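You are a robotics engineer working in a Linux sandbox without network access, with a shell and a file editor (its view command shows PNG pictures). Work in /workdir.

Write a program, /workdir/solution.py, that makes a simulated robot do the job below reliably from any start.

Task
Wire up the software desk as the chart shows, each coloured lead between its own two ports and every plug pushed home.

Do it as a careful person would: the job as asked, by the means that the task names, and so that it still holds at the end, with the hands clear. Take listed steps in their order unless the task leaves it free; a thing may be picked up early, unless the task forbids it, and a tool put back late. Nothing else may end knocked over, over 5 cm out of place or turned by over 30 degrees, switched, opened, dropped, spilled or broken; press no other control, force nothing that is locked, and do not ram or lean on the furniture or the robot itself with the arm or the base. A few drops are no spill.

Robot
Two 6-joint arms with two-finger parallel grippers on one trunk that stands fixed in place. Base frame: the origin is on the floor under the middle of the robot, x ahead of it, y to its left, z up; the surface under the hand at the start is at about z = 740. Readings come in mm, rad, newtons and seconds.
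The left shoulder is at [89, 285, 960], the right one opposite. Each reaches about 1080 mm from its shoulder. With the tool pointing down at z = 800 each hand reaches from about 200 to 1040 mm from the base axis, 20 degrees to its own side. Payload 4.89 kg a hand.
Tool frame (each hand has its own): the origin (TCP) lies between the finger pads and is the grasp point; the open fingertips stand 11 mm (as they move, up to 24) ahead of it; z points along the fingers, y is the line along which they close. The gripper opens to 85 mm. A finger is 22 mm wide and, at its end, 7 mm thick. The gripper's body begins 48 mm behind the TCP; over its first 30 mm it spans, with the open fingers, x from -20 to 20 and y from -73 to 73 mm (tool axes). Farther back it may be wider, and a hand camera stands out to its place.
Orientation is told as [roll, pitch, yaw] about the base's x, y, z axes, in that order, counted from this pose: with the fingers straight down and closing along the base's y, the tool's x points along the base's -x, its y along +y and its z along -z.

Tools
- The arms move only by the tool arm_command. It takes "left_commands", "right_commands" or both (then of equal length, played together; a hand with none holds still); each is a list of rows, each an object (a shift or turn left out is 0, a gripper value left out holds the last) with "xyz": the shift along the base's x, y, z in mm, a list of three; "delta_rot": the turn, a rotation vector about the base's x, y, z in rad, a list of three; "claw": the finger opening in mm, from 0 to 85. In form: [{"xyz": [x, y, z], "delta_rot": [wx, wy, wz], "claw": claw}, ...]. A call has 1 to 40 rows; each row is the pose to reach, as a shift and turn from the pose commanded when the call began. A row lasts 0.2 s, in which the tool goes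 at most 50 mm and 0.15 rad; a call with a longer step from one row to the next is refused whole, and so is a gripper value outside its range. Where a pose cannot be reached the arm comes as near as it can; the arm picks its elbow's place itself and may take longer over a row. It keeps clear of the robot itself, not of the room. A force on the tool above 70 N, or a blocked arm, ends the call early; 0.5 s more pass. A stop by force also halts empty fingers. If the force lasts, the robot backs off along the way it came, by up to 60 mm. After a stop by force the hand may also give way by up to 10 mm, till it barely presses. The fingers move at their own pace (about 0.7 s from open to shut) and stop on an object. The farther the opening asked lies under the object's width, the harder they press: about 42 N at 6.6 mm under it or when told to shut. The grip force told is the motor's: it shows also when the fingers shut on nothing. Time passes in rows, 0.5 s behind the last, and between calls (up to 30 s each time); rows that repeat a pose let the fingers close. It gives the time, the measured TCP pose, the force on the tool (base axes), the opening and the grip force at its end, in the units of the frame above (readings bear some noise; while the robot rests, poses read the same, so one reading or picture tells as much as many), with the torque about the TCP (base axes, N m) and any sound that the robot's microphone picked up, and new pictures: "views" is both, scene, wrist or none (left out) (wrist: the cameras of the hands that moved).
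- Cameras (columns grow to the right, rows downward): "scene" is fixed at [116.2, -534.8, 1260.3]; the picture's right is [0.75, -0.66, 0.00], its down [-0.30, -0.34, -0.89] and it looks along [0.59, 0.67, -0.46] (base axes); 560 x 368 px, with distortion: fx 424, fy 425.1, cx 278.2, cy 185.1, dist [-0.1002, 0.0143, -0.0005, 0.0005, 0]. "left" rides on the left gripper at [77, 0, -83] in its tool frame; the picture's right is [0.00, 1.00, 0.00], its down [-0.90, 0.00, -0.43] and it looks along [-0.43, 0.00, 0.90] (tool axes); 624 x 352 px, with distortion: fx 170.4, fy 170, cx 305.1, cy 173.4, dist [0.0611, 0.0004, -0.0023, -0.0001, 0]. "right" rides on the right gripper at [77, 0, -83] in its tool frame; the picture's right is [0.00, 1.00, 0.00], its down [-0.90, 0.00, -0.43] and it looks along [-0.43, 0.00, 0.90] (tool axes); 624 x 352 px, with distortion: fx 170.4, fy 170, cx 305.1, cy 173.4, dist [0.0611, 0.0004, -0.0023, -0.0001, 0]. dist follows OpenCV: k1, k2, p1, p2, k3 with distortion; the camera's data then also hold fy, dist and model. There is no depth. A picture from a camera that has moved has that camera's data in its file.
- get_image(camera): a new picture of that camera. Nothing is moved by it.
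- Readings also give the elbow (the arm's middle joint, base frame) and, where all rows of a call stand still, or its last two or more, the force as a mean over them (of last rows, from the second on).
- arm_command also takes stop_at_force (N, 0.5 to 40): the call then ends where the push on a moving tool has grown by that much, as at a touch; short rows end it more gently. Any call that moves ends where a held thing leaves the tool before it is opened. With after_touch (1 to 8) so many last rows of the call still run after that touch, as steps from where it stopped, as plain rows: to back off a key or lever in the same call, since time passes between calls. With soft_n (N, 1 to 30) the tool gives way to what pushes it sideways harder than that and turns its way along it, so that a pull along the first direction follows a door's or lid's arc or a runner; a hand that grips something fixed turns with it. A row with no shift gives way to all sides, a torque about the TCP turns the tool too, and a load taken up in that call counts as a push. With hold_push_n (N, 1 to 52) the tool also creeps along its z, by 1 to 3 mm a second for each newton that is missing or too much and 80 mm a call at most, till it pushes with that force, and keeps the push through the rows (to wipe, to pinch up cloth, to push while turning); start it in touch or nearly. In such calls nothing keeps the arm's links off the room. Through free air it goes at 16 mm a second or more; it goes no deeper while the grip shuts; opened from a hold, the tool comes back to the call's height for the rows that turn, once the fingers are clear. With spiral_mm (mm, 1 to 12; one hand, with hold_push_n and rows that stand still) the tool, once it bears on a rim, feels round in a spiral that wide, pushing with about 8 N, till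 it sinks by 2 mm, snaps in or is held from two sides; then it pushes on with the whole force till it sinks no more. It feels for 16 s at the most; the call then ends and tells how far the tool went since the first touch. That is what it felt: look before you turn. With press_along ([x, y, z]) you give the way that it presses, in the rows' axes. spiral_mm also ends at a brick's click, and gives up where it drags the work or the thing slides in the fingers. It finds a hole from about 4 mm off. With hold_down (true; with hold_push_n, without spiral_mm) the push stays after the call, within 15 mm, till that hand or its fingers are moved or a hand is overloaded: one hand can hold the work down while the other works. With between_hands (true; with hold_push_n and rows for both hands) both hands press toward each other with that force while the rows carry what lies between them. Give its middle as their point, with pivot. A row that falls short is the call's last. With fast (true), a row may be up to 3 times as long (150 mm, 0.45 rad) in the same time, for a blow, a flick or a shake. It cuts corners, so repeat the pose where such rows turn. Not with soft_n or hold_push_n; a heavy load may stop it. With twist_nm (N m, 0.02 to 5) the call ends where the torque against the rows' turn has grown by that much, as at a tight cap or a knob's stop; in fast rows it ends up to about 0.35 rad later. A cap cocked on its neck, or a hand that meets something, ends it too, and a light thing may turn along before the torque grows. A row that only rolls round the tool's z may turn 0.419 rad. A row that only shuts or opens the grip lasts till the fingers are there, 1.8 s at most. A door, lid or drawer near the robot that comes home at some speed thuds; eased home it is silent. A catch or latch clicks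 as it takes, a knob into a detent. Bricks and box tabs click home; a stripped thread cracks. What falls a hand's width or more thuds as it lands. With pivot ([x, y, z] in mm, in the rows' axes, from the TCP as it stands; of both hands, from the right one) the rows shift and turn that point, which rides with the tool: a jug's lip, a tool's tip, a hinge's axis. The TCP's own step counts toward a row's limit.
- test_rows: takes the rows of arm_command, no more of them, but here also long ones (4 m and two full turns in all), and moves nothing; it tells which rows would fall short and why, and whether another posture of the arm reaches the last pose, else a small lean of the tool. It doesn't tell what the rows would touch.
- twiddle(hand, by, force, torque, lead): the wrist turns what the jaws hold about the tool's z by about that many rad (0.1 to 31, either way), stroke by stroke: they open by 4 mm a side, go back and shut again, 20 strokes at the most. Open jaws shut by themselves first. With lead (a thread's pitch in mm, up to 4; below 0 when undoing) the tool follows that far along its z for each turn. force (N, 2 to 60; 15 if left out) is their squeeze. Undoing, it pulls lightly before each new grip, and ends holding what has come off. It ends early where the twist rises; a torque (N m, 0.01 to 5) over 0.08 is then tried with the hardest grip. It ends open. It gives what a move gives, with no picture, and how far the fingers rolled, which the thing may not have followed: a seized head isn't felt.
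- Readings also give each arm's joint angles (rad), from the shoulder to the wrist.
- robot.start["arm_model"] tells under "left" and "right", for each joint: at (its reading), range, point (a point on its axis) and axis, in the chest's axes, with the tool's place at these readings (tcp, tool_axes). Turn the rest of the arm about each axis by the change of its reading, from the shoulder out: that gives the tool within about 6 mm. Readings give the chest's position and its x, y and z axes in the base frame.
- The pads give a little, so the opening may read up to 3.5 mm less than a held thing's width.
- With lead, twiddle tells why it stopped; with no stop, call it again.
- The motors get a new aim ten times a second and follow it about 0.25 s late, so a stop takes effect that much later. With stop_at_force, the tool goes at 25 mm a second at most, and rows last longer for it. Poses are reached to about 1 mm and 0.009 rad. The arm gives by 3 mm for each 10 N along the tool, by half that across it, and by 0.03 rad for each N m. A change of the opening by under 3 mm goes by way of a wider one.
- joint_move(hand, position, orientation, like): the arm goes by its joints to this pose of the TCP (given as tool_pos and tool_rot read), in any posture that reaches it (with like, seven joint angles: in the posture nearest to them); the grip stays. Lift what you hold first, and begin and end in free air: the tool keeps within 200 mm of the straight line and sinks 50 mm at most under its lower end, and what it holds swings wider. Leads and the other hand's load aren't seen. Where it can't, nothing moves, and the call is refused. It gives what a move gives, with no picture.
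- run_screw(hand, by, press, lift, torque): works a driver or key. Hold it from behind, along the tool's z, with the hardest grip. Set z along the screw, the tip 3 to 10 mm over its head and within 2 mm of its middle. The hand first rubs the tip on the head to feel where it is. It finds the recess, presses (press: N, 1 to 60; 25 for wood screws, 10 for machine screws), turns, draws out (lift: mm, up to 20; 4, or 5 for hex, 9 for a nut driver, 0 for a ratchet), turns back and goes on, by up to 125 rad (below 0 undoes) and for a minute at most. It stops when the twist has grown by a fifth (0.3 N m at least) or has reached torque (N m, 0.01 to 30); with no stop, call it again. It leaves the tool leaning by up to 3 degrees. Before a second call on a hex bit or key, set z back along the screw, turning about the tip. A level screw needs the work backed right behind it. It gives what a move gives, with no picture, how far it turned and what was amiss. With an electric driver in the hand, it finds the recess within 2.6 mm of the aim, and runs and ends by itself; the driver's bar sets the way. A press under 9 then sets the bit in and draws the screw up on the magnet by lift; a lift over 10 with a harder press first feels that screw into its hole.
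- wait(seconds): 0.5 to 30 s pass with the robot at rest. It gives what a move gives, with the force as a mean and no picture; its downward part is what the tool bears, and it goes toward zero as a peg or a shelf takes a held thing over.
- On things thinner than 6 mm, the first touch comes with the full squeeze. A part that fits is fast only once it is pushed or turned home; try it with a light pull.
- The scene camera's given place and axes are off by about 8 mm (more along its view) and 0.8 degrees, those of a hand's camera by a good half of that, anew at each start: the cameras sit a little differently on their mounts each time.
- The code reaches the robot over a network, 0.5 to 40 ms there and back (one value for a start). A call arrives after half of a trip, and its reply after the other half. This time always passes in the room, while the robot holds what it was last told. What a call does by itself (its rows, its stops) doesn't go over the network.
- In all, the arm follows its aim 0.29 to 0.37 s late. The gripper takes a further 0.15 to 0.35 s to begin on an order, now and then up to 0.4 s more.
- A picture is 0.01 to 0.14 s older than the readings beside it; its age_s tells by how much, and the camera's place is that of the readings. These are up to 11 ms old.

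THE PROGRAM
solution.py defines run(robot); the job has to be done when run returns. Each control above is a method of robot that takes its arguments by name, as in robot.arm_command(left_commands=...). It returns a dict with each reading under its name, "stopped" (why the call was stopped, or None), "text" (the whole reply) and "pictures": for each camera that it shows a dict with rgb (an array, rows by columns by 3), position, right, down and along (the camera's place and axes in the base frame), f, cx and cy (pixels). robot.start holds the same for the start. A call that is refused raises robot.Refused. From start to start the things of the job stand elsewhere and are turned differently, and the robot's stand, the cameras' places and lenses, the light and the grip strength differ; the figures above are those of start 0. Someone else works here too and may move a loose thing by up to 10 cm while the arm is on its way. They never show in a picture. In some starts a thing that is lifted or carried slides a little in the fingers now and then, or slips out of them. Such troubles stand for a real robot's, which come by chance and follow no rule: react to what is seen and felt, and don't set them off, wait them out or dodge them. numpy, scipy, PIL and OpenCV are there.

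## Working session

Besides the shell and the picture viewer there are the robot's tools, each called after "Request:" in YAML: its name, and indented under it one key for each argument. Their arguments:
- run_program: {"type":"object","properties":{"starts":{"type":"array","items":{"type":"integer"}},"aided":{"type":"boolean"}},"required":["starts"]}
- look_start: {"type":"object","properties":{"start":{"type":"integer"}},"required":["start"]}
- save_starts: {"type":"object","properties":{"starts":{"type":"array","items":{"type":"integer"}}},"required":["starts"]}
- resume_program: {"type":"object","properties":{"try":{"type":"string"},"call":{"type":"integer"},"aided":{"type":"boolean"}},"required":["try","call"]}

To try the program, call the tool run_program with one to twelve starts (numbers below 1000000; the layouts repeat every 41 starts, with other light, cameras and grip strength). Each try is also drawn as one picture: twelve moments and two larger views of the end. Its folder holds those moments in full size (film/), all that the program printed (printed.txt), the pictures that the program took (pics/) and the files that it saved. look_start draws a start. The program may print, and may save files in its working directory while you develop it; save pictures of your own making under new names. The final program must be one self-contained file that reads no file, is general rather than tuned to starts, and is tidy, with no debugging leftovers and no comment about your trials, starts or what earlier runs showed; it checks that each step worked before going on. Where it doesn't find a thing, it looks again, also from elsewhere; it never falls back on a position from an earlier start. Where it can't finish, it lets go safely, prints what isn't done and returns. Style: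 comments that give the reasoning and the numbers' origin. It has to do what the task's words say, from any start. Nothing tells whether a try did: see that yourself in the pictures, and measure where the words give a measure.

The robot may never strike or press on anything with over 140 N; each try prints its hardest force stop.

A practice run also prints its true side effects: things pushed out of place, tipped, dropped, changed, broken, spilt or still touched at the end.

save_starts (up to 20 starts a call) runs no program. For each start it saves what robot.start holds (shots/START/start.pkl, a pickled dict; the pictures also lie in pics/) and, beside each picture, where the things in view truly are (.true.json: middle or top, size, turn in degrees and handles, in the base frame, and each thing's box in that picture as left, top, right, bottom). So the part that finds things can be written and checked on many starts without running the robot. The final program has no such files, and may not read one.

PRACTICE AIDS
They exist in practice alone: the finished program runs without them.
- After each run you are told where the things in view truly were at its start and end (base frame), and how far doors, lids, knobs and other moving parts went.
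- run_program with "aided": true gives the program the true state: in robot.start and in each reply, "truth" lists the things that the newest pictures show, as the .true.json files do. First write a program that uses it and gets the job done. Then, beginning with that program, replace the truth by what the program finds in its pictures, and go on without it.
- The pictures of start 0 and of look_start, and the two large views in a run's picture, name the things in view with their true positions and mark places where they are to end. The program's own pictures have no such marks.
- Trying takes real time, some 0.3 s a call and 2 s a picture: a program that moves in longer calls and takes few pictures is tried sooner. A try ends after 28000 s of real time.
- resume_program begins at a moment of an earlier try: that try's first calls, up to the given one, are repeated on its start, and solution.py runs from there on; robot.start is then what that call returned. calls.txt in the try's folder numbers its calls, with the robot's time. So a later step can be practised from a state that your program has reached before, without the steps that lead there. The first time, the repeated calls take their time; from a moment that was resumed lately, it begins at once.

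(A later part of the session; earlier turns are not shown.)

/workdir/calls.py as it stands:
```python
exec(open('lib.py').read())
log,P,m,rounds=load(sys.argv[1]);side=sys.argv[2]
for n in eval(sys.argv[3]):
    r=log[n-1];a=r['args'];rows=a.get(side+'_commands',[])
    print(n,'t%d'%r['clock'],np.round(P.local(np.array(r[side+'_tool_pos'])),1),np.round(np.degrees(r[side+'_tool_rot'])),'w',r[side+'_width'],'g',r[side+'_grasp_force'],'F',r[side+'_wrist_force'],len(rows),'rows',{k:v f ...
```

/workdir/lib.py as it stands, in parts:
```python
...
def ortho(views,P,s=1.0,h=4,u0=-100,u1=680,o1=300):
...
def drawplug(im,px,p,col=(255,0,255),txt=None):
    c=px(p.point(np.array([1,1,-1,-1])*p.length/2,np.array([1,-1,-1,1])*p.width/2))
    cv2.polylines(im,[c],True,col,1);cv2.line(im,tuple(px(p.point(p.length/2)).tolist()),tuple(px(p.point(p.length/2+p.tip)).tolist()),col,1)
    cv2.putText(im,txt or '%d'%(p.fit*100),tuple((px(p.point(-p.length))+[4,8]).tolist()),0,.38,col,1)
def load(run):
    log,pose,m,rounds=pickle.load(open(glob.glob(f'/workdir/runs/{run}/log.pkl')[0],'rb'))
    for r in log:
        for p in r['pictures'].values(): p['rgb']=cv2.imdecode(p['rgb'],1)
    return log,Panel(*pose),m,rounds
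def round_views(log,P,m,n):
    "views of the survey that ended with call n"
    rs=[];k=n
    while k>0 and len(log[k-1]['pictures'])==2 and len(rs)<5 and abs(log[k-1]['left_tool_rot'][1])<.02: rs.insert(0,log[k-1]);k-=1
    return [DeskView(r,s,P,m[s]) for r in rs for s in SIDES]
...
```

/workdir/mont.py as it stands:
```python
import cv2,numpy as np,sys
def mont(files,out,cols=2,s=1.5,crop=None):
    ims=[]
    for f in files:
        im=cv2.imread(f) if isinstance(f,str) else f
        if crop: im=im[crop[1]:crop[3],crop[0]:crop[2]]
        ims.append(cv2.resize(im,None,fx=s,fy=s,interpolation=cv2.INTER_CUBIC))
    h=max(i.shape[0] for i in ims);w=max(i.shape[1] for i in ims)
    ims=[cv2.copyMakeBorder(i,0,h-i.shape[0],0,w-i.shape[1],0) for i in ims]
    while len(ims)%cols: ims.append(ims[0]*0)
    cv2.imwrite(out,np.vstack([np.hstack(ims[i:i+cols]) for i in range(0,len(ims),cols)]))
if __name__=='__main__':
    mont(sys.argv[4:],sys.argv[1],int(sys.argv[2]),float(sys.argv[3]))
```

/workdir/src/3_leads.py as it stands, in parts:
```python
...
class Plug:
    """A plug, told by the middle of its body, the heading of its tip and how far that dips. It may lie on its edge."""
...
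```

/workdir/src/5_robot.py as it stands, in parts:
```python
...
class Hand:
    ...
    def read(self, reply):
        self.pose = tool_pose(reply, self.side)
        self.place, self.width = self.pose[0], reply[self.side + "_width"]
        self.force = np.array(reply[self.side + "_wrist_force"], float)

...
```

Request:
resume_program:
  try: "039_start279"
  call: 1

```text
start 279: the program ran to its end; ended at 3660 s after 1180 calls; force stops 1, the hardest at 70 N; side effects: none; picture: runs/041_start279/film.png
truly, at the start (base frame, mm): red patch lead middle [681.0, 238.0, 743.0]; red banana plug middle [804.0, 233.0, 745.0], turned -98.0 degrees; red banana plug middle [798.0, 189.0, 745.0], turned -98.0 degrees; black patch lead middle [654.0, 430.0, 743.0]; black banana plug middle [777.0, 396.0, 745.0], turned -121.0 degrees; black banana plug middle [755.0, 359.0, 745.0], turned -121.0 degrees; blue patch lead middle [658.0, 114.0, 743.0]; blue network plug middle [779.0, 92.0, 745.0], turned -111.0 degrees; blue network plug middle [764.0, 51.0, 745.0], turned -111.0 degrees; green patch lead middle [611.0, 199.0, 742.0]; green audio plug middle [735.0, 194.0, 744.0], turned -103.0 degrees; green audio plug middle [726.0, 151.0, 744.0], turned -103.0 degrees; yellow patch lead middle [678.0, -120.0, 742.0]; yellow barrel plug middle [801.0, -106.0, 745.0], turned -102.0 degrees; yellow usb plug middle [792.0, -149.0, 744.0], turned -102.0 degrees; white patch lead middle [596.0, -27.0, 742.0]
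truly, at the end (base frame, mm): red patch lead middle [705.0, 317.0, 755.0]; red banana plug middle [822.0, 387.0, 772.0], turned -90.0 degrees; red banana plug middle [822.0, 273.0, 772.0], turned -90.0 degrees; black patch lead middle [703.0, 297.0, 757.0]; black banana plug middle [822.0, 341.0, 772.0], turned -90.0 degrees; black banana plug middle [822.0, 229.0, 772.0], turned -90.0 degrees; blue patch lead middle [743.0, 46.0, 757.0]; blue network plug middle [822.0, 184.0, 772.0], turned -87.0 degrees; blue network plug middle [807.0, -68.0, 747.0], turned 77.0 degrees; green patch lead middle [703.0, 101.0, 755.0]; green audio plug middle [823.0, 141.0, 772.0], turned -90.0 degrees; green audio plug middle [823.0, 79.0, 772.0], turned -90.0 degrees; yellow patch lead middle [717.0, -53.0, 754.0]; yellow barrel plug middle [821.0, 35.0, 772.0], turned -90.0 degrees; yellow usb plug middle [820.0, -143.0, 772.0], turned -90.0 degrees; white patch lead middle [746.0, -90.0, 755.0]
11 (578,14,32) yaw 0 -> (603,127,4) yaw 0 roll 0 wrist (603,201,261) pops 3 
X lay #733 10 (570,33,4) yaw 4 -> (532,98,4) yaw 4 roll -35 wrist (386,164,234) pops 3 
The yellow plug for hub 1: it did not snap home.
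X lay #758 10 (535,95,4) yaw 0 -> (535,95,4) yaw 0 roll -35 wrist (384,148,232) pops 3 
The yellow plug for hub 1: it did not snap home.
X lay #782 10 (538,90,4) yaw 2 -> (538,90,4) yaw 2 roll -35 wrist (391,146,233) pops 3 
The yellow plug for hub 1: it did not snap home.
X lay #808 10 (540,89,4) yaw -1 -> (540,89,4) yaw -1 roll -35 wrist (389,129,235) pops 3 
The yellow plug for hub 1: it did not snap home.
X lay #833 10 (540,80,4) yaw 2 -> (518,92,4) yaw 2 roll -35 wrist (373,148,234) pops 3 
The yellow plug for hub 1: it did not snap home.
The yellow plug for hub 1: it slipped from the fingers.
X lay #879 8 (463,94,6) yaw -15 -> (513,180,6) yaw -15 roll -35 wrist (352,206,233) pops 3 
The blue plug for flasher SERVICE: it did not snap home.
The blue plug for flasher SERVICE: it slipped from the fingers.
X lay #932 11 (582,136,4) yaw -128 -> (582,136,4) yaw 0 roll -50 wrist (381,183,193) pops 3 
X lay #946 11 (598,162,4) yaw -65 -> (598,162,4) yaw 0 roll 50 wrist (797,211,193) pops 3 
X lay #961 11 (585,204,4) yaw -172 -> (585,204,4) yaw -82 roll 50 wrist (607,404,192) pops 3 
X lay #992 9 (463,12,32) yaw 0 -> (528,119,3) yaw 0 roll 0 wrist (529,200,262) pops 4 
The blue plug for flasher SERVICE: the fingers closed on 15.4 mm.
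X lay #1031 8 (474,52,6) yaw 25 -> (449,96,6) yaw 25 roll -35 wrist (336,203,234) pops 4 
The blue plug for flasher SERVICE: it did not snap home.
The blue plug for flasher SERVICE: the fingers closed on 0.0 mm.
The blue plug for flasher SERVICE: the fingers closed on 15.7 mm.
The blue plug for flasher SERVICE: the fingers closed on 15.7 mm.
The blue plug for flasher SERVICE: the fingers closed on 15.6 mm.
The blue plug for flasher SERVICE: the fingers closed on 15.5 mm.
The blue plug for flasher SERVICE: it slipped from the fingers.
The blue plug for flasher SERVICE: the fingers closed on 15.7 mm.
The blue plug for flasher SERVICE: it slipped from the fingers.
The blue plug for flasher SERVICE: the fingers closed on 15.4 mm.
The blue plug for flasher SERVICE: the fingers closed on 15.6 mm.
The blue plug for flasher SERVICE: the fingers closed on 15.5 mm.
Not done: blue to flasher SERVICE, white to flasher POWER.
SUMMARY seated 10 tries {3: 3, 4: 5, 8: 28, 10: 16, 9: 9, 11: 5} tows 21 pops 4 clock 3659 real 4770 cpu 277
```

```bash
cd /workdir; cp old/solution_027.py solution.py; grep -n -E '^X|^The|UNPLUG|TOW|PART|70 N|above' runs/041_start279/dev.txt | cut -c1-150 | head -75
```

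```text
5:X lay #17 3 (24,83,5) yaw -31 -> (37,104,5) yaw -31 roll 0 wrist (12,147,265) pops 0 
24:X lay #76 10 (533,40,4) yaw -31 -> (533,90,4) yaw 0 roll -50 wrist (334,141,191) pops 0 
28:X lay #89 10 (544,94,4) yaw -53 -> (531,116,4) yaw 0 roll 50 wrist (730,164,193) pops 0 
32:X lay #102 10 (524,105,4) yaw -40 -> (503,92,4) yaw 0 roll -50 wrist (303,141,192) pops 0 
45:  TOW 3 (69,105,24) (61,159,31) None
54:X lay #175 4 (298,52,6) yaw 34 -> (273,95,6) yaw 0 roll 62 wrist (492,194,144) pops 0 
63:X lay #204 4 (261,94,6) yaw 47 -> (261,119,6) yaw 0 roll 62 wrist (479,217,143) pops 0 
83:X lay #278 9 (399,62,3) yaw 28 -> (361,127,3) yaw 0 roll -50 wrist (160,180,190) pops 0 
87:X lay #292 9 (343,104,10) yaw 31 -> (343,104,10) yaw 0 roll 50 wrist (540,113,194) pops 0 
91:X lay #309 4 (242,119,6) yaw 60 -> (217,119,6) yaw 0 roll 62 wrist (437,220,144) pops 0 
95:X lay #325 9 (324,89,8) yaw 45 -> (362,154,8) yaw 0 roll -50 wrist (167,229,188) pops 0 
99:X lay #338 9 (329,134,10) yaw 11 -> (329,134,10) yaw 0 roll 50 wrist (525,143,195) pops 0 
107:The white plug for flasher POWER: it slipped from the fingers.
111:X lay #370 8 (417,14,32) yaw 0 -> (467,84,6) yaw 0 roll 0 wrist (467,159,261) pops 1 
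112:  UNPLUG 8 for 9 None
116:The blue plug for flasher SERVICE: the fingers closed on 15.3 mm.
120:The blue plug for flasher SERVICE: the fingers closed on 15.3 mm.
123:  TOW 8 (454,100,24) (470,131,31) None
127:X REAL EDGE 9 7.1
128:X lay #419 9 (434,43,7) yaw -34 -> (434,93,7) yaw 0 roll -50 wrist (242,166,188) pops 1 
135:X lay #437 4 (302,152,7) yaw 41 -> (366,190,7) yaw 41 roll 0 wrist (381,220,303) pops 1 stopped in row 6 (left hand): 
137:The blue plug for tester SERVICE: its lead caught as it was lifted.
146:X lay #471 8 (464,25,11) yaw -1 -> (464,75,11) yaw 0 roll -62 wrist (239,105,155) pops 1 
150:X lay #484 8 (477,58,11) yaw -6 -> (439,123,11) yaw 0 roll 62 wrist (668,126,155) pops 1 
155:X lay #499 10 (530,14,32) yaw 0 -> (568,149,4) yaw 0 roll 0 wrist (568,226,260) pops 2 stopped in row 15 (right hand)
156:  UNPLUG 10 for 9 None
162:X lay #515 8 (461,73,12) yaw 55 -> (473,94,12) yaw 0 roll -62 wrist (245,102,156) pops 2 
166:X lay #529 8 (482,94,9) yaw 2 -> (532,180,9) yaw 0 roll 62 wrist (760,188,153) pops 2 
175:X REAL EDGE 8 11.4
176:X lay #560 8 (483,80,7) yaw 40 -> (408,80,7) yaw 0 roll -50 wrist (215,151,189) pops 2 
185:X lay #589 8 (445,76,10) yaw 28 -> (458,97,10) yaw 28 roll -35 wrist (341,191,239) pops 2 
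186:The blue plug for flasher SERVICE: it did not snap home.
193:X lay #617 10 (563,78,10) yaw -17 -> (588,121,10) yaw -17 roll -35 wrist (438,103,236) pops 2 
194:The yellow plug for hub 1: it did not snap home.
198:The blue plug for flasher SERVICE: the fingers closed on 15.5 mm.
202:The blue plug for flasher SERVICE: the fingers closed on 15.3 mm.
209:X lay #661 10 (595,105,4) yaw -26 -> (595,105,4) yaw -26 roll -35 wrist (439,85,235) pops 2 
210:The yellow plug for hub 1: it did not snap home.
216:The yellow plug for hub 1: it slipped from the fingers.
220:The yellow plug for hub 1: the fingers closed on 0.0 mm.
224:X lay #708 11 (578,14,32) yaw 0 -> (603,127,4) yaw 0 roll 0 wrist (603,201,261) pops 3 
225:  UNPLUG 11 for 10 None
232:X lay #733 10 (570,33,4) yaw 4 -> (532,98,4) yaw 4 roll -35 wrist (386,164,234) pops 3 
233:The yellow plug for hub 1: it did not snap home.
240:X lay #758 10 (535,95,4) yaw 0 -> (535,95,4) yaw 0 roll -35 wrist (384,148,232) pops 3 
241:The yellow plug for hub 1: it did not snap home.
248:X lay #782 10 (538,90,4) yaw 2 -> (538,90,4) yaw 2 roll -35 wrist (391,146,233) pops 3 
249:The yellow plug for hub 1: it did not snap home.
256:X lay #808 10 (540,89,4) yaw -1 -> (540,89,4) yaw -1 roll -35 wrist (389,129,235) pops 3 
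257:The yellow plug for hub 1: it did not snap home.
264:X lay #833 10 (540,80,4) yaw 2 -> (518,92,4) yaw 2 roll -35 wrist (373,148,234) pops 3 
265:The yellow plug for hub 1: it did not snap home.
272:The yellow plug for hub 1: it slipped from the fingers.
281:X lay #879 8 (463,94,6) yaw -15 -> (513,180,6) yaw -15 roll -35 wrist (352,206,233) pops 3 
282:The blue plug for flasher SERVICE: it did not snap home.
289:The blue plug for flasher SERVICE: it slipped from the fingers.
298:X lay #932 11 (582,136,4) yaw -128 -> (582,136,4) yaw 0 roll -50 wrist (381,183,193) pops 3 
302:X lay #946 11 (598,162,4) yaw -65 -> (598,162,4) yaw 0 roll 50 wrist (797,211,193) pops 3 
306:X lay #961 11 (585,204,4) yaw -172 -> (585,204,4) yaw -82 roll 50 wrist (607,404,192) pops 3 
315:X lay #992 9 (463,12,32) yaw 0 -> (528,119,3) yaw 0 roll 0 wrist (529,200,262) pops 4 
316:  UNPLUG 9 for 8 None
320:The blue plug for flasher SERVICE: the fingers closed on 15.4 mm.
327:X lay #1031 8 (474,52,6) yaw 25 -> (449,96,6) yaw 25 roll -35 wrist (336,203,234) pops 4 
328:The blue plug for flasher SERVICE: it did not snap home.
331:     #1042 stopped in row 2 (right hand): the force on the tool passed its limit at 70 N (the readings are from after the stop)
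335:The blue plug for flasher SERVICE: the fingers closed on 0.0 mm.
341:The blue plug for flasher SERVICE: the fingers closed on 15.7 mm.
346:The blue plug for flasher SERVICE: the fingers closed on 15.7 mm.
351:The blue plug for flasher SERVICE: the fingers closed on 15.6 mm.
355:The blue plug for flasher SERVICE: the fingers closed on 15.5 mm.
363:The blue plug for flasher SERVICE: it slipped from the fingers.
367:The blue plug for flasher SERVICE: the fingers closed on 15.7 mm.
373:The blue plug for flasher SERVICE: it slipped from the fingers.
377:The blue plug for flasher SERVICE: the fingers closed on 15.4 mm.
381:The blue plug for flasher SERVICE: the fingers closed on 15.6 mm.
```

```bash
cd /workdir && cat rv.py; cat lib.py
```

```text
exec(open('lib.py').read())
run=sys.argv[1]
log,P,m,rounds=load(run)
tiles=[]
for r in log:
    if list(r['pictures'])==['right'] and r['n']>=int(sys.argv[2]):
        im=r['pictures']['right']['rgb'][130:300,220:390,::-1]; im=cv2.resize(im,(255,255),interpolation=cv2.INTER_CUBIC)
        cv2.putText(im,'%d r%d'%(r['n'],np.degrees(r['right_tool_rot'][0])),(3,15),0,.5,(0,0,255),1); tiles.append(im)
tiles=tiles[:24]
tiles+=[tiles[0]*0]*(-len(tiles)%6)
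o=[]
for rd in rounds[-6:]:
    im,px=ortho(round_views(log,P,m,rd[0]),P,255/300,4,330,630,290); o.append(im[:255,:255])
o+=[o[0]*0]*(6-len(o))
cv2.imwrite(sys.argv[3],np.vstack([np.hstack(tiles[i:i+6]) for i in range(0,len(tiles),6)]+[np.hstack(o)]))
import glob,pickle,time,sys,json
for f in sorted(glob.glob('/workdir/src/[1-6]*.py')): exec(compile(open(f).read(),f,'exec'))
from mont import mont
BGR={'red':(0,0,255),'green':(0,200,0),'blue':(255,80,0),'yellow':(0,220,255),'white':(255,255,255),'black':(0,0,0)}
def ortho(views,P,s=1.0,h=4,u0=-100,u1=680,o1=300):
    u,o=np.meshgrid(np.arange(u0,u1,1/s),np.arange(-10,o1,1/s));X=P.point(u,o,h)
    out=np.zeros(u.shape+(3,),np.uint8);best=np.full(u.shape,1e9)
    for v in views:
        im,=v.sample(X,[v.rgb],cv2.INTER_CUBIC)
        d=np.linalg.norm(X-v.place,axis=-1)+1000*~v.shows(X)
        m=d<best;out[m]=im[m][:,::-1];best[m]=d[m]
    def px(p):
        a,b,_=P.local(np.asarray(p));return np.int32(np.round(np.stack([(a-u0)*s,(b+10)*s],-1)))
    return out,px
def drawplug(im,px,p,col=(255,0,255),txt=None):
    c=px(p.point(np.array([1,1,-1,-1])*p.length/2,np.array([1,-1,-1,1])*p.width/2))
    cv2.polylines(im,[c],True,col,1);cv2.line(im,tuple(px(p.point(p.length/2)).tolist()),tuple(px(p.point(p.length/2+p.tip)).tolist()),col,1)
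    cv2.putText(im,txt or '%d'%(p.fit*100),tuple((px(p.point(-p.length))+[4,8]).tolist()),0,.38,col,1)
def load(run):
    log,pose,m,rounds=pickle.load(open(glob.glob(f'/workdir/runs/{run}/log.pkl')[0],'rb'))
    for r in log:
        for p in r['pictures'].values(): p['rgb']=cv2.imdecode(p['rgb'],1)
    return log,Panel(*pose),m,rounds
def round_views(log,P,m,n):
    "views of the survey that ended with call n"
    rs=[];k=n
    while k>0 and len(log[k-1]['pictures'])==2 and len(rs)<5 and abs(log[k-1]['left_tool_rot'][1])<.02: rs.insert(0,log[k-1]);k-=1
    return [DeskView(r,s,P,m[s]) for r in rs for s in SIDES]
def state(run,i):
    log,P,m,rounds=load(run);seated=rounds[i][1]
    vs=round_views(log,P,m,rounds[i][0]);loose={}
    for v in vs:
        for k in seated: v.blank(seated_plug(P,k))
    for c in CHART:
        ports=[k for k in CHART[c] if k not in seated]
        if ports: loose.update(find_loose_plugs(vs,P,c,ports))
    return Obstacles(P,seated,loose,mend_cables(find_cables(vs,P),list(loose.values())+[seated_plug(P,k) for k in seated])),vs,P
class FakeHand:
    def __init__(s,side): s.side=side
def fakejob(P,ob):
    j=Job.__new__(Job);j.panel=P;j.hands=[FakeHand(s) for s in SIDES];j.placed=set(ob.seated);j.latched=set(ob.seated)
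    j.tries=dict.fromkeys(COLOUR_AT,0);j.misses=dict.fromkeys(COLOUR_AT,0);j.touched=[];j.pulled_for={};j.askew={};j.presses=dict.fromkeys(COLOUR_AT,0);return j
def plans(run,i,ks=None):
    ob,vs,P=state(run,i);j=fakejob(P,ob)
    for k,p in ob.loose.items():
        if ks and k not in ks: continue
        c,h,st=j.plan(ob,k);print(run,i,k,p.colour,np.round(P.local(p.middle)),round(np.degrees(p.yaw)),'fit %.2f cost %.1f'%(p.fit,c),st and st.func.__name__)
    return ob,vs,P,j
```

```bash
cd /workdir && sed -n '172,196p;226,290p' runs/041_start279/dev.txt | grep -v -E 'seated \[' | cut -c1-190
```

```text
  connect 8 blue right (485,82,6) yaw 41 DIP3| gap 0.5 sweep None back 16.5 tilt 15 sw 0 open 24 cost 1.3
    take #557 True off [ 1.3 -0.7  0.1] w 11.4 F [0.4, 0.4, -0.1]
X REAL EDGE 8 11.4
X lay #560 8 (483,80,7) yaw 40 -> (408,80,7) yaw 0 roll -50 wrist (215,151,189) pops 2 
  connect 8 blue right (444,73,10) yaw 28 DIP18| gap 0.5 sweep None back 19.5 tilt 5 sw 0 open 20 cost 11.0
     #570 stopped in row 7 (right hand): the force on the tool changed by as much as was asked; the commanded pose now lies on the row's line, as far along as the tool got
     #572 stopped in row 3 (right hand): the force on the tool changed by as much as was asked; the commanded pose now lies on the row's line, as far along as the tool got
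    take #573 True off [-0.6  0.4  2.8] w 14.6 F [0.0, 0.8, 2.5]
     #580 the right tool went since the first touch: [0.7, -5.5, -4.3]
     #585 the right tool went since the first touch: [7.6, -3.4, -7.3] | stopped in row 3 (right hand): sank
    insert #586 False past home [-19.5  -2.6 -13.5] w 14.6
X lay #589 8 (445,76,10) yaw 28 -> (458,97,10) yaw 28 roll -35 wrist (341,191,239) pops 2 
The blue plug for flasher SERVICE: it did not snap home.
  connect 10 yellow right (562,77,10) yaw -15 DIP19| gap 0.5 sweep [-7. -9.] back 19.5 tilt 5 sw 0 open 26 cost 8.2
    take #602 True off [0.6 0.4 0.6] w 16.9 F [-1.1, 0.3, -0.2]
     #609 the right tool went since the first touch: [2.0, -0.2, 3.0]
     #613 the right tool went since the first touch: [4.7, -0.1, -3.7] | stopped in row 3 (right hand): sank
    insert #614 False past home [-15.8   0.1  -9.3] w 15.9
X lay #617 10 (563,78,10) yaw -17 -> (588,121,10) yaw -17 roll -35 wrist (438,103,236) pops 2 
The yellow plug for hub 1: it did not snap home.
  connect 8 blue right (477,101,6) yaw -3 | gap 0.5 sweep None back 16.5 tilt 10 sw 0 open 24 cost 2.9
  connect 10 yellow right (570,33,4) yaw 3 | gap 0.5 sweep None back 22.5 tilt 10 sw 0 open 26 cost 1.6
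    take #718 True off [-0.2 -0.7  0.6] w 16.8 F [-0.1, 1.7, 0.2]
     #723 the right tool went since the first touch: [1.3, 2.5, -1.2]
     #729 the right tool went since the first touch: [0.2, -0.5, 6.3]
    insert #730 False past home [-13.6  -1.7   2.6] w 15.3
X lay #733 10 (570,33,4) yaw 4 -> (532,98,4) yaw 4 roll -35 wrist (386,164,234) pops 3 
The yellow plug for hub 1: it did not snap home.
  connect 10 yellow right (534,96,4) yaw 0 | gap 0.5 sweep None back 19.5 tilt 10 sw 0 open 26 cost 1.2
    take #743 True off [ 0.7 -0.5  0.2] w 16.7 F [0.4, -0.4, 0.1]
     #750 the right tool went since the first touch: [0.3, -0.6, 0.4]
     #754 the right tool went since the first touch: [2.3, -1.5, -5.0]
    insert #755 False past home [-13.   -1.   -7.9] w 15.6
X lay #758 10 (535,95,4) yaw 0 -> (535,95,4) yaw 0 roll -35 wrist (384,148,232) pops 3 
The yellow plug for hub 1: it did not snap home.
  connect 10 yellow right (538,91,4) yaw 2 | gap 0.5 sweep None back 16.5 tilt 10 sw 0 open 26 cost 1.1
    take #769 True off [1.  0.6 0.6] w 16.4 F [0.1, 0.1, 0.4]
     #774 the right tool went since the first touch: [0.2, -0.3, 0.1]
     #778 the right tool went since the first touch: [0.0, -1.6, 6.7]
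    insert #779 False past home [-13.5  -3.1   4.4] w 15.4
X lay #782 10 (538,90,4) yaw 2 -> (538,90,4) yaw 2 roll -35 wrist (391,146,233) pops 3 
The yellow plug for hub 1: it did not snap home.
  connect 10 yellow right (540,89,4) yaw -1 | gap 0.5 sweep None back 16.5 tilt 10 sw 0 open 26 cost 1.1
    take #795 True off [0.6 0.4 0.4] w 16.9 F [0.3, -0.7, 1.2]
     #799 the right tool went since the first touch: [2.8, 1.1, -0.5]
     #804 the right tool went since the first touch: [0.7, 0.7, -4.1]
    insert #805 False past home [-14.4   3.7  -8. ] w 16.9
X lay #808 10 (540,89,4) yaw -1 -> (540,89,4) yaw -1 roll -35 wrist (389,129,235) pops 3 
The yellow plug for hub 1: it did not snap home.
  connect 10 yellow right (539,80,4) yaw 2 | gap 0.5 sweep None back 16.5 tilt 10 sw 0 open 26 cost 1.1
    take #819 True off [-0.2  0.1 -0.2] w 16.3 F [0.2, 0.1, 0.2]
     #823 the right tool went since the first touch: [0.1, -0.4, 0.5]
     #829 the right tool went since the first touch: [0.3, 5.9, -3.2]
    insert #830 False past home [-14.9   6.7  -6.5] w 16.5
X lay #833 10 (540,80,4) yaw 2 -> (518,92,4) yaw 2 roll -35 wrist (373,148,234) pops 3 
The yellow plug for hub 1: it did not snap home.
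  connect 10 yellow right (519,88,4) yaw 6 | gap 0.5 sweep None back 19.5 tilt 10 sw 0 open 26 cost 1.1
    take #845 True off [-0.   0.6  0.3] w 16.0 F [0.7, -0.6, -0.2]
     #850 the right tool went since the first touch: [0.5, -0.5, -0.2]
     #854 the right tool went since the first touch: [2.5, -1.6, -1.2]
    insert #854 False past home [-5.7 -1.3 -5.9] w 8.5
The yellow plug for hub 1: it slipped from the fingers.
  connect 8 blue right (463,94,6) yaw -15 DIP3| gap 0.5 sweep None back 16.5 tilt 15 sw 0 open 20 cost 5.9
     #865 stopped in row 7 (right hand): the force on the tool changed by as much as was asked; the commanded pose now lies on the row's line, as far along as the tool got
     #867 stopped in row 3 (right hand): the force on the tool changed by as much as was asked; the commanded pose now lies on the row's line, as far along as the tool got
    take #868 True off [-0.7 -0.1  2.7] w 15.2 F [-0.5, -2.2, 3.7]
     #872 the right tool went since the first touch: [1.3, 1.5, -3.8]
     #875 the right tool went since the first touch: [1.5, -6.1, -3.3]
    insert #876 False past home [-18.3  -8.   -8.1] w 14.6
X lay #879 8 (463,94,6) yaw -15 -> (513,180,6) yaw -15 roll -35 wrist (352,206,233) pops 3 
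The blue plug for flasher SERVICE: it did not snap home.
  connect 8 blue right (498,186,6) yaw -48 | gap 0.5 sweep None back 16.5 tilt 15 sw 0 open 24 cost 2.0
    take #889 True off [ 1.2 -0.   0.1] w 14.7 F [0.3, -0.2, 0.7]
     #896 the right tool went since the first touch: [1.3, -1.8, -3.3]
     #900 the right tool went since the first touch: [3.1, -1.7, -7.5]
    insert #900 False past home [-10.2  -2.  -13.2] w 11.3
The blue plug for flasher SERVICE: it slipped from the fingers.
```

```bash
cd /workdir && cat > z4.py <<'E'
exec(open('lib.py').read())
log,P,m,rounds=load(sys.argv[1])
ns=eval(sys.argv[2]); tiles=[]; o=[]
for n in ns:
    k=n
    while list(log[k-1]['pictures'])!=['right']: k-=1
    im=log[k-1]['pictures']['right']['rgb'][165:265,255:355,::-1]; im=cv2.resize(im,(300,300),interpolation=cv2.INTER_CUBIC)
    cv2.putText(im,'%d'%k,(3,15),0,.5,(0,0,255),1); tiles.append(im)
    rd=[r for r in rounds if r[0]<n][-1]
    im,px=ortho(round_views(log,P,m,rd[0]),P,1,4,330,630,290)
    for kk,a in rd[2].items(): drawplug(im,px,Plug(*a),txt=str(kk))
    o.append(im[:300,:300])
cv2.imwrite('v/a.png',np.vstack([np.hstack(tiles),np.hstack(o)]))
E
python z4.py 041_start279 '[72,718,743,769,795,819]'; python calls.py 041_start279 right 'range(767,780)' | cut -c1-170; grep -n -A6 'connect 10' runs/041_start279/dev.txt | grep -E 'insert.*True|PRESS'; grep -n PRESS runs/041_start279/dev.txt
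```

```text
767 t2343 [538.6  98.9  40.6] [  0. -10.   3.] w 26.3 g 0.0 F [-0.1, 0.0, -0.7] 2 rows {'stop_at_force': 5.0} []  []
768 t2345 [537.9  95.6  26.6] [  0. -10.   3.] w 26.3 g 0.0 F [0.3, 0.3, 0.4] 7 rows {'stop_at_force': 5.0} []  []
769 t2347 [537.9  95.6  26.6] [  0. -10.   3.] w 16.4 g 23.0 F [0.1, 0.1, 0.4] 3 rows {} [0.0]  []
770 t2350 [538.2 104.4  81.6] [  0. -10.   3.] w 16.4 g 22.7 F [0.8, 0.2, 0.6] 5 rows {'stop_at_force': 5.0} []  []
771 t2353 [528.5  45.   82.1] [  0. -10.   0.] w 16.4 g 22.6 F [-0.3, -0.1, -1.0] 4 rows {'stop_at_force': 5.0} []  []
772 t2356 [529.3  34.2  53.1] [ -0. -13.   0.] w 16.4 g 22.9 F [-0.9, -0.4, 1.3] 3 rows {'stop_at_force': 5.0} []  []
773 t2357 [530.3  34.6  53. ] [ -0. -13.   0.] w 16.4 g 22.3 F [-0.2, -0.9, 0.1] 2 rows {'stop_at_force': 5.0} []  []
774 t2375 [530.   26.7  53.7] [  1. -12.   0.] w 16.4 g 22.6 F [-8.4, 0.3, -0.5] 3 rows {'hold_push_n': 20.0, 'spiral_mm': 4, 'press_along': [0.99999999676983, -8.0376240
775 t2376 [530.7  32.6  54.3] [  0. -13.  -0.] w 16.4 g 22.7 F [0.0, -0.2, 0.2] 3 rows {} []  []
776 t2378 [530.6  34.4  50.4] [ -0. -18.   0.] w 16.4 g 22.9 F [-0.2, 0.1, 0.1] 3 rows {'stop_at_force': 5.0} []  []
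777 t2379 [530.4  36.8  50.4] [ -0. -18.   0.] w 16.4 g 22.2 F [0.5, -0.6, 0.5] 2 rows {'stop_at_force': 5.0} []  []
778 t2397 [531.5  28.1  57.2] [  0. -18.   0.] w 15.4 g 23.0 F [-7.7, 2.4, -0.7] 3 rows {'hold_push_n': 20.0, 'spiral_mm': 9, 'press_along': [0.99999999676983, -8.0376240
779 t2398 [533.1  32.9  59. ] [ -0. -18.  -0.] w 15.4 g 22.4 F [-0.4, 0.9, 0.2] 3 rows {} []  []
42-    insert #133 True past home [ 0.7  0.4 -0.3] w 16.0
294-    insert #917 True past home [ 0.4 -0.  -0.1] w 16.1
```

View /workdir/v/a.png

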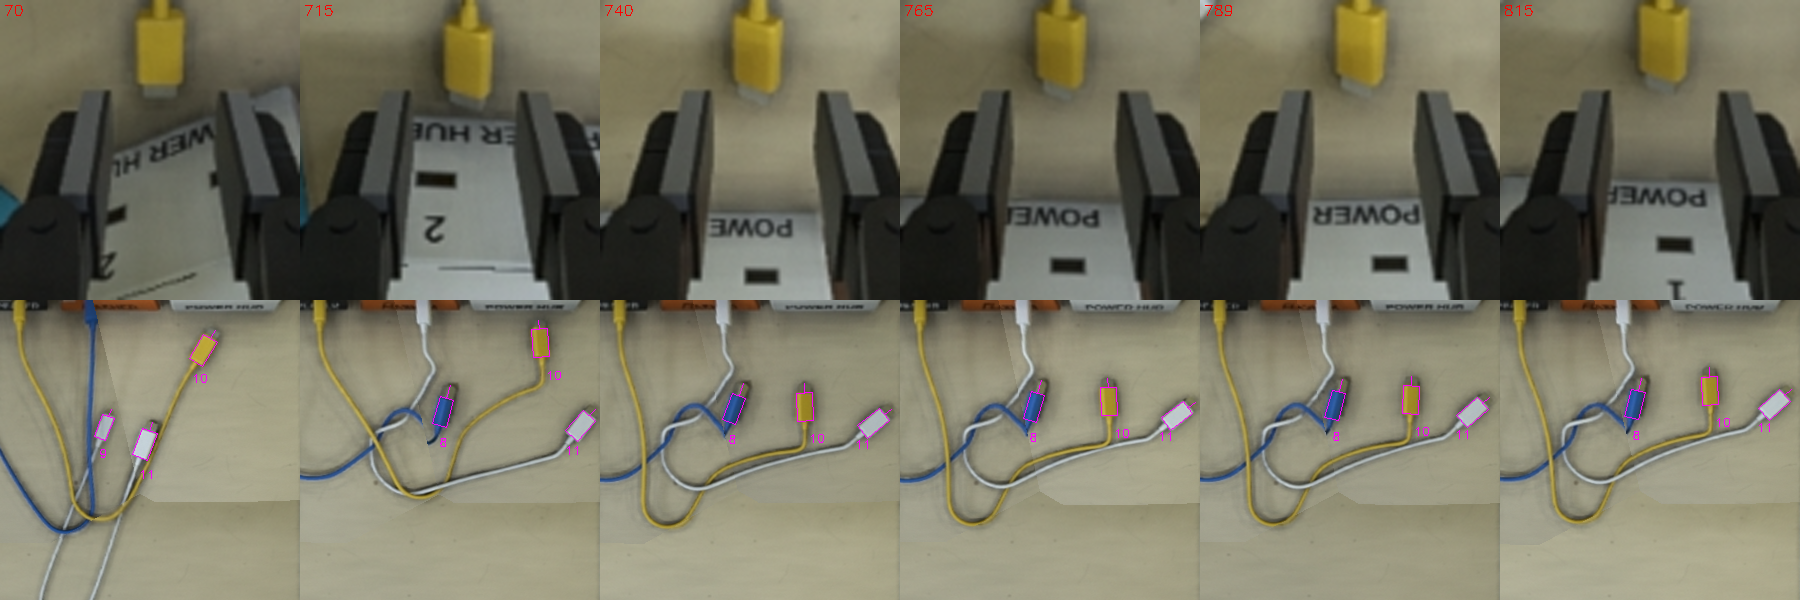

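```bash
cd /workdir && sed -n 61,235p src/3_leads.py; ls runs/*/log.pkl | wc -l; ls runs/*/log.pkl | cut -d/ -f2 | cut -c1-3 | sort | uniq -c | tr '\n' ' '
```

```text
def sample_all(views, points, colour):
    """The colour's map and its weight at a grid of points, each stacked over the views."""
    return np.array([view.sample(points, [view.maps[colour], view.weights[colour]]) for view in views]).swapaxes(0, 1)


class Plug:
    """A plug, told by the middle of its body, the heading of its tip and how far that dips. It may lie on its edge."""

    def __init__(self, colour, kind, middle, yaw, on_edge=False, dip=0.0):
        self.colour, self.kind, self.on_edge, self.dip, self.fit = colour, kind, on_edge, dip, 0.0
        self.middle, self.yaw = np.array(middle, float), (yaw + np.pi) % (2 * np.pi) - np.pi
        self.ahead, self.left = heading(yaw), heading(yaw + np.pi / 2)
        self.axes = np.array([np.cos(dip) * self.ahead - np.sin(dip) * UP, self.left,
                              np.sin(dip) * self.ahead + np.cos(dip) * UP]).T
        self.width, self.height, self.length, self.tip = KINDS[kind]
        if on_edge:
            self.width, self.height = self.height, self.width

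    def moved(self, shift, turn=0.0, dip=0.0):
        return Plug(self.colour, self.kind, self.middle + shift, self.yaw + turn, self.on_edge, self.dip + dip)

    def point(self, along, across=0.0, up=0.0):
        return self.middle + np.stack(np.broadcast_arrays(along, across, up), -1) @ self.axes.T

    def local(self, points):
        return tuple(np.moveaxis((points - self.middle) @ self.axes, -1, 0))

    def lowest(self):
        """The height of what it rests on: an end of the body, or the tip of 3.6 mm."""
        slope, half = np.sin(self.dip), self.length / 2
        return self.middle[2] - max(half * abs(slope) + self.height / 2, (half + self.tip) * slope + 3.6 / 2)

    def edges(self, behind=0.0, margin=0.0):
        """Points along the four long edges of the body, carried on for behind and grown by margin."""
        sides = np.array([-0.5, 0.5])
        return self.point(*np.ix_(np.linspace(self.length / 2 + margin, -self.length / 2 - behind - margin, 8),
                                  sides * (self.width + 2 * margin), sides * self.height)).reshape(-1, 3)


def seated_plug(panel, port):
    """The plug as it stands when it is home: the front of its body against the face."""
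    kind = CHART[COLOUR_AT[port]][port]
    return Plug(COLOUR_AT[port], kind, panel.point(PORT_U[port], KINDS[kind][2] / 2, PORT_HEIGHT), panel.yaw)


class Silhouettes:
    """What the three sharpest views show of one colour round a point, to fit a plug's outline to."""

    def __init__(self, views, colour, around):
        x, y = np.meshgrid(*[np.arange(-42, 42.1, 1.25)] * 2)
        points = around + np.dstack([x, y, 0 * x])
        views = [view for view in views if view.sample(points, [view.usable])[0].mean() > 0.25] or views
        columns = []
        for view in sorted(views, key=lambda view: view.pixel_size(around))[:3]:
            seen, weight = view.sample(points, [view.maps[colour], view.weights[colour]])
            slope = (points - view.place) / (around[2] - view.place[2])
            blur = np.full(x.shape, max(1.0, 1.3 * view.pixel_size(around)))
            columns.append(np.dstack([points, slope, seen, weight, blur]).reshape(-1, 9))
        self.samples = np.concatenate(columns)  # a row for each line of sight
        self.dip_spread = 0.3 if len(columns) > 1 else 0.01  # one view cannot tell a dip

    @staticmethod
    def outside(samples, plug):
        """How far each line of sight passes outside body, sleeve and cable, and how far behind the body."""
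        start, slope = (samples[:, :3] - plug.middle) @ plug.axes, samples[:, 3:6] @ plug.axes
        slope /= slope[:, 2:]
        x, y, _ = (start - start[:, 2:] * slope).T
        # The body is cut at three heights, a little inside its blurred edges.
        body = np.min([np.maximum(abs(x + dz * slope[:, 0]) - plug.length / 2,
                                  abs(y + dz * slope[:, 1]) - plug.width / 2 + 0.5)
                       for dz in (1 - plug.height / 2, 0, plug.height / 2 - 1)], axis=0)
        behind = -x - plug.length / 2
        radius = np.interp(behind, [0, SLEEVE, SLEEVE + 1], [3.0, 2.5, CABLE / 2]) * np.hypot(1, slope[:, 1])
        return np.minimum(body, np.maximum(abs(y) - radius, -behind)), behind

    def near(self, plug, beside=None):
        """The samples on the plug and in a margin round it, as far back as its cable is surely straight.

        The margin is widest ahead, where a lead must end: that tells a plug from two cables side by side.
        What the plug beside explains carries no weight.
        """
        outside, behind = self.outside(self.samples, plug)
        samples = self.samples[(outside < np.where(behind < -plug.length, 14, 6)) & (behind < SLEEVE + 8)]
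        if beside:
            samples[:, 7] *= 1 - self.drawn(samples, beside)
        return samples

    def drawn(self, samples, plug):
        return ramp(self.outside(samples, plug)[0] / samples[:, 8], 1, -1)

    def score(self, plug, beside=None):
        """Nearly 1 for a perfect match; what is hidden or out of view is no evidence and costs a little."""
        samples = self.near(plug, beside)
        drawn, seen, weight = self.drawn(samples, plug), samples[:, 6], samples[:, 7]
        area, shown = np.sum(drawn ** 2) + 1, np.sum(weight * drawn ** 2)
        doubt = 0.03 * area
        return 1 - (np.sum(weight * (drawn - seen) ** 2) + doubt) / (shown + doubt) - 0.15 * (1 - shown / area)

    def fit(self, start, beside=None):
        """The best plug near the plug start, whose height and dip are held lightly."""
        plug = start
        for _ in range(2):
            samples = self.near(plug, beside)

            def misses(change):
                trial = plug.moved(change[:3], *change[3:])
                priors = 0.7 * (trial.lowest() - start.lowest()), (trial.dip - start.dip) / self.dip_spread
                return np.append(samples[:, 7] * (self.drawn(samples, trial) - samples[:, 6]), priors)

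            fit = least_squares(misses, np.zeros(5), x_scale=[1, 1, 1, 0.1, 0.1], max_nfev=15, xtol=1e-3, ftol=1e-3)
            plug = plug.moved(fit.x[:3], *fit.x[3:])
        plug.fit = self.score(plug, beside)
        return plug

    def fit_either_way(self, start, beside=None):
        """The same with the tip at either end. Plugs seldom point at the robot, so that has to fit better by 0.1."""
        return max((self.fit(start.moved(0, turn), beside) for turn in (0, np.pi)),
                   key=lambda plug: plug.fit + 0.05 * np.cos(plug.yaw))

    def fit_pair(self, one, other):
        """Two plugs close together make one blob: set them side by side on it and fit each beside the other."""
        starts = [[plug.moved(way * (plug.width / 2 + 1) * heading(yaw + np.pi / 2), yaw - plug.yaw)
                   for plug, way in ((one, side), (other, -side))]
                  for yaw, side in product(np.radians(np.arange(0, 360, 15)), (1, -1)[:1 + (one.kind != other.kind)])]
        pairs = []
        for a, b in sorted(starts, key=lambda pair: -self.score(*pair) - self.score(*pair[::-1]))[:4]:
            for _ in range(2):
                a = self.fit(a, b)
                b = self.fit(b, a)
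            pairs.append([a, b])
        return max(pairs, key=lambda pair: min(plug.fit for plug in pair))


def refit(views, plug):
    """The plug as these views show it, starting from where it is believed to be."""
    return Silhouettes(views, plug.colour, plug.middle).fit(plug)


def resting(panel, plug):
    """The plug without the noise in its lift off the desk (2 mm) and in its dip (4 degrees)."""
    rested = plug.moved(0, 0, -plug.dip * ramp(abs(plug.dip), 0.1, 0.06))
    lift = rested.lowest() - panel.desk_z
    rested = rested.moved(-lift * UP * (lift < 2))
    rested.fit = plug.fit
    return rested


def plug_candidates(views, panel, colour, kinds):
    """Fit the kinds wherever the colour lies thicker on the desk than a cable, but is no mat."""
    u, out = np.meshgrid(np.arange(DESK_U[0] - 60, DESK_U[1] + 60, 1.5), np.arange(4, DESK_OUT, 1.5))
    points = panel.point(u, out, 5)
    foreign = ramp(np.maximum(DESK_U[0] - u, u - DESK_U[1]), 5, 20)  # on a neighbouring desk: less likely ours
    seen, weight = sample_all(views, points, colour)
    mean = (seen * weight).sum(0) / (weight.sum(0) + 0.1)
    # Blurred by 6 mm, a cable leaves 0.27 and the slimmest plug 0.5.
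    thick = cv2.GaussianBlur(mean, (0, 0), 4.0) * (cv2.blur(mean, (33, 33)) < 0.45)
    peaks = np.argwhere((thick == ndimage.maximum_filter(thick, 13)) & (thick > 0.31))
    candidates = []
    for peak in sorted(map(tuple, peaks), key=lambda peak: foreign[peak] - thick[peak])[:7]:
        silhouettes, lying, fits = Silhouettes(views, colour, points[peak]), {}, []
        for kind in sorted(set(kinds)):
            width, height = KINDS[kind][:2]
            flat = Plug(colour, kind, panel.point(u[peak], out[peak], height / 2), 0.0)
            lying[kind] = max((flat.moved(0, yaw) for yaw in np.radians(np.arange(0, 360, 15))), key=silhouettes.score)
            fits.append(silhouettes.fit_either_way(lying[kind]))
            if width != height and fits[-1].fit < 0.9:
                middle = np.append(fits[-1].middle[:2], panel.desk_z + width / 2)
                fits.append(silhouettes.fit(Plug(colour, kind, middle, fits[-1].yaw, on_edge=True)))
                fits[-1].fit -= 0.04  # plugs seldom come to lie so
        best = max(plug.fit for plug in fits)
        fits = [plug for plug in fits if plug.fit > best - 0.06]  # the rest is clearly the wrong kind
        if len(kinds) == 2 and best < LEAST_FIT + 0.1 and thick[peak] > 0.55 and not foreign[peak]:
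            fits += silhouettes.fit_pair(lying[kinds[0]], lying[kinds[1]])
        for plug in fits:
            plug.fit -= 0.2 * foreign[peak]
72
      1 003       1 005       6 006       5 009       1 010       1 011       1 012       6 016       6 017       7 018       1 021       1 023       1 024       6 025       4 026       1 028       4 029       4 030       4 031       4 032       1 033       1 034       1 035       1 036       1 037       1 040       1 041 
```

```bash
cd /workdir && for f in runs/0[12]*/dev.txt; do grep -B9 'did not snap home' $f | grep -E 'connect|ASIDE|take|insert' | awk -v f=$f '/connect|ASIDE/{c=$2" "$3} /take/{for(i=1;i<=NF;i++) if($i=="w") w=$(i+1); n=$2} /insert/{print f, c, n, w}' ; done | sed 's/runs.//;s/.dev.txt//' | grep -E ' (4|8|9|10|11) ' | tr '\n' ';'; echo; grep -H -E '(blue|yellow plug for hub|white).*closed on' runs/0[12]*/dev.txt | sed -E 's/runs.//;s/.dev.txt:The//;s/plug for//;s/: the fingers closed on//' | tr '\n' ';' | cut -c1-2500
```

```text
021_start100 11 white #63 16.1;021_start101 11 white #91 15.9;021_start84 8 blue #152 14.4;021_start86 4 blue #130 14.0;021_start87 11 white #46 16.0;021_start88 4 blue #174 14.3;021_start92 8 blue #64 13.8;021_start93 10 yellow #158 16.2;021_start96 11 white #134 15.7;
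016_start0 white  hub 2 0.0 mm.;016_start9 blue  tester SERVICE 0.1 mm.;017_start3 blue  flasher SERVICE 0.1 mm.;017_start3 blue  flasher SERVICE 0.0 mm.;018_start15 blue  tester SERVICE 0.3 mm.;018_start43 white  hub 2 0.1 mm.;018_start43 white  hub 2 0.0 mm.;019_start50 yellow  hub 1 2.1 mm.;019_start53 blue  tester SERVICE 17.4 mm.;019_start53 blue  tester SERVICE 17.2 mm.;019_start53 blue  tester SERVICE 17.2 mm.;019_start53 blue  tester SERVICE 17.2 mm.;019_start56 blue  tester SERVICE 0.0 mm.;020_start43 white  hub 2 0.1 mm.;020_start43 white  hub 2 0.0 mm.;
```

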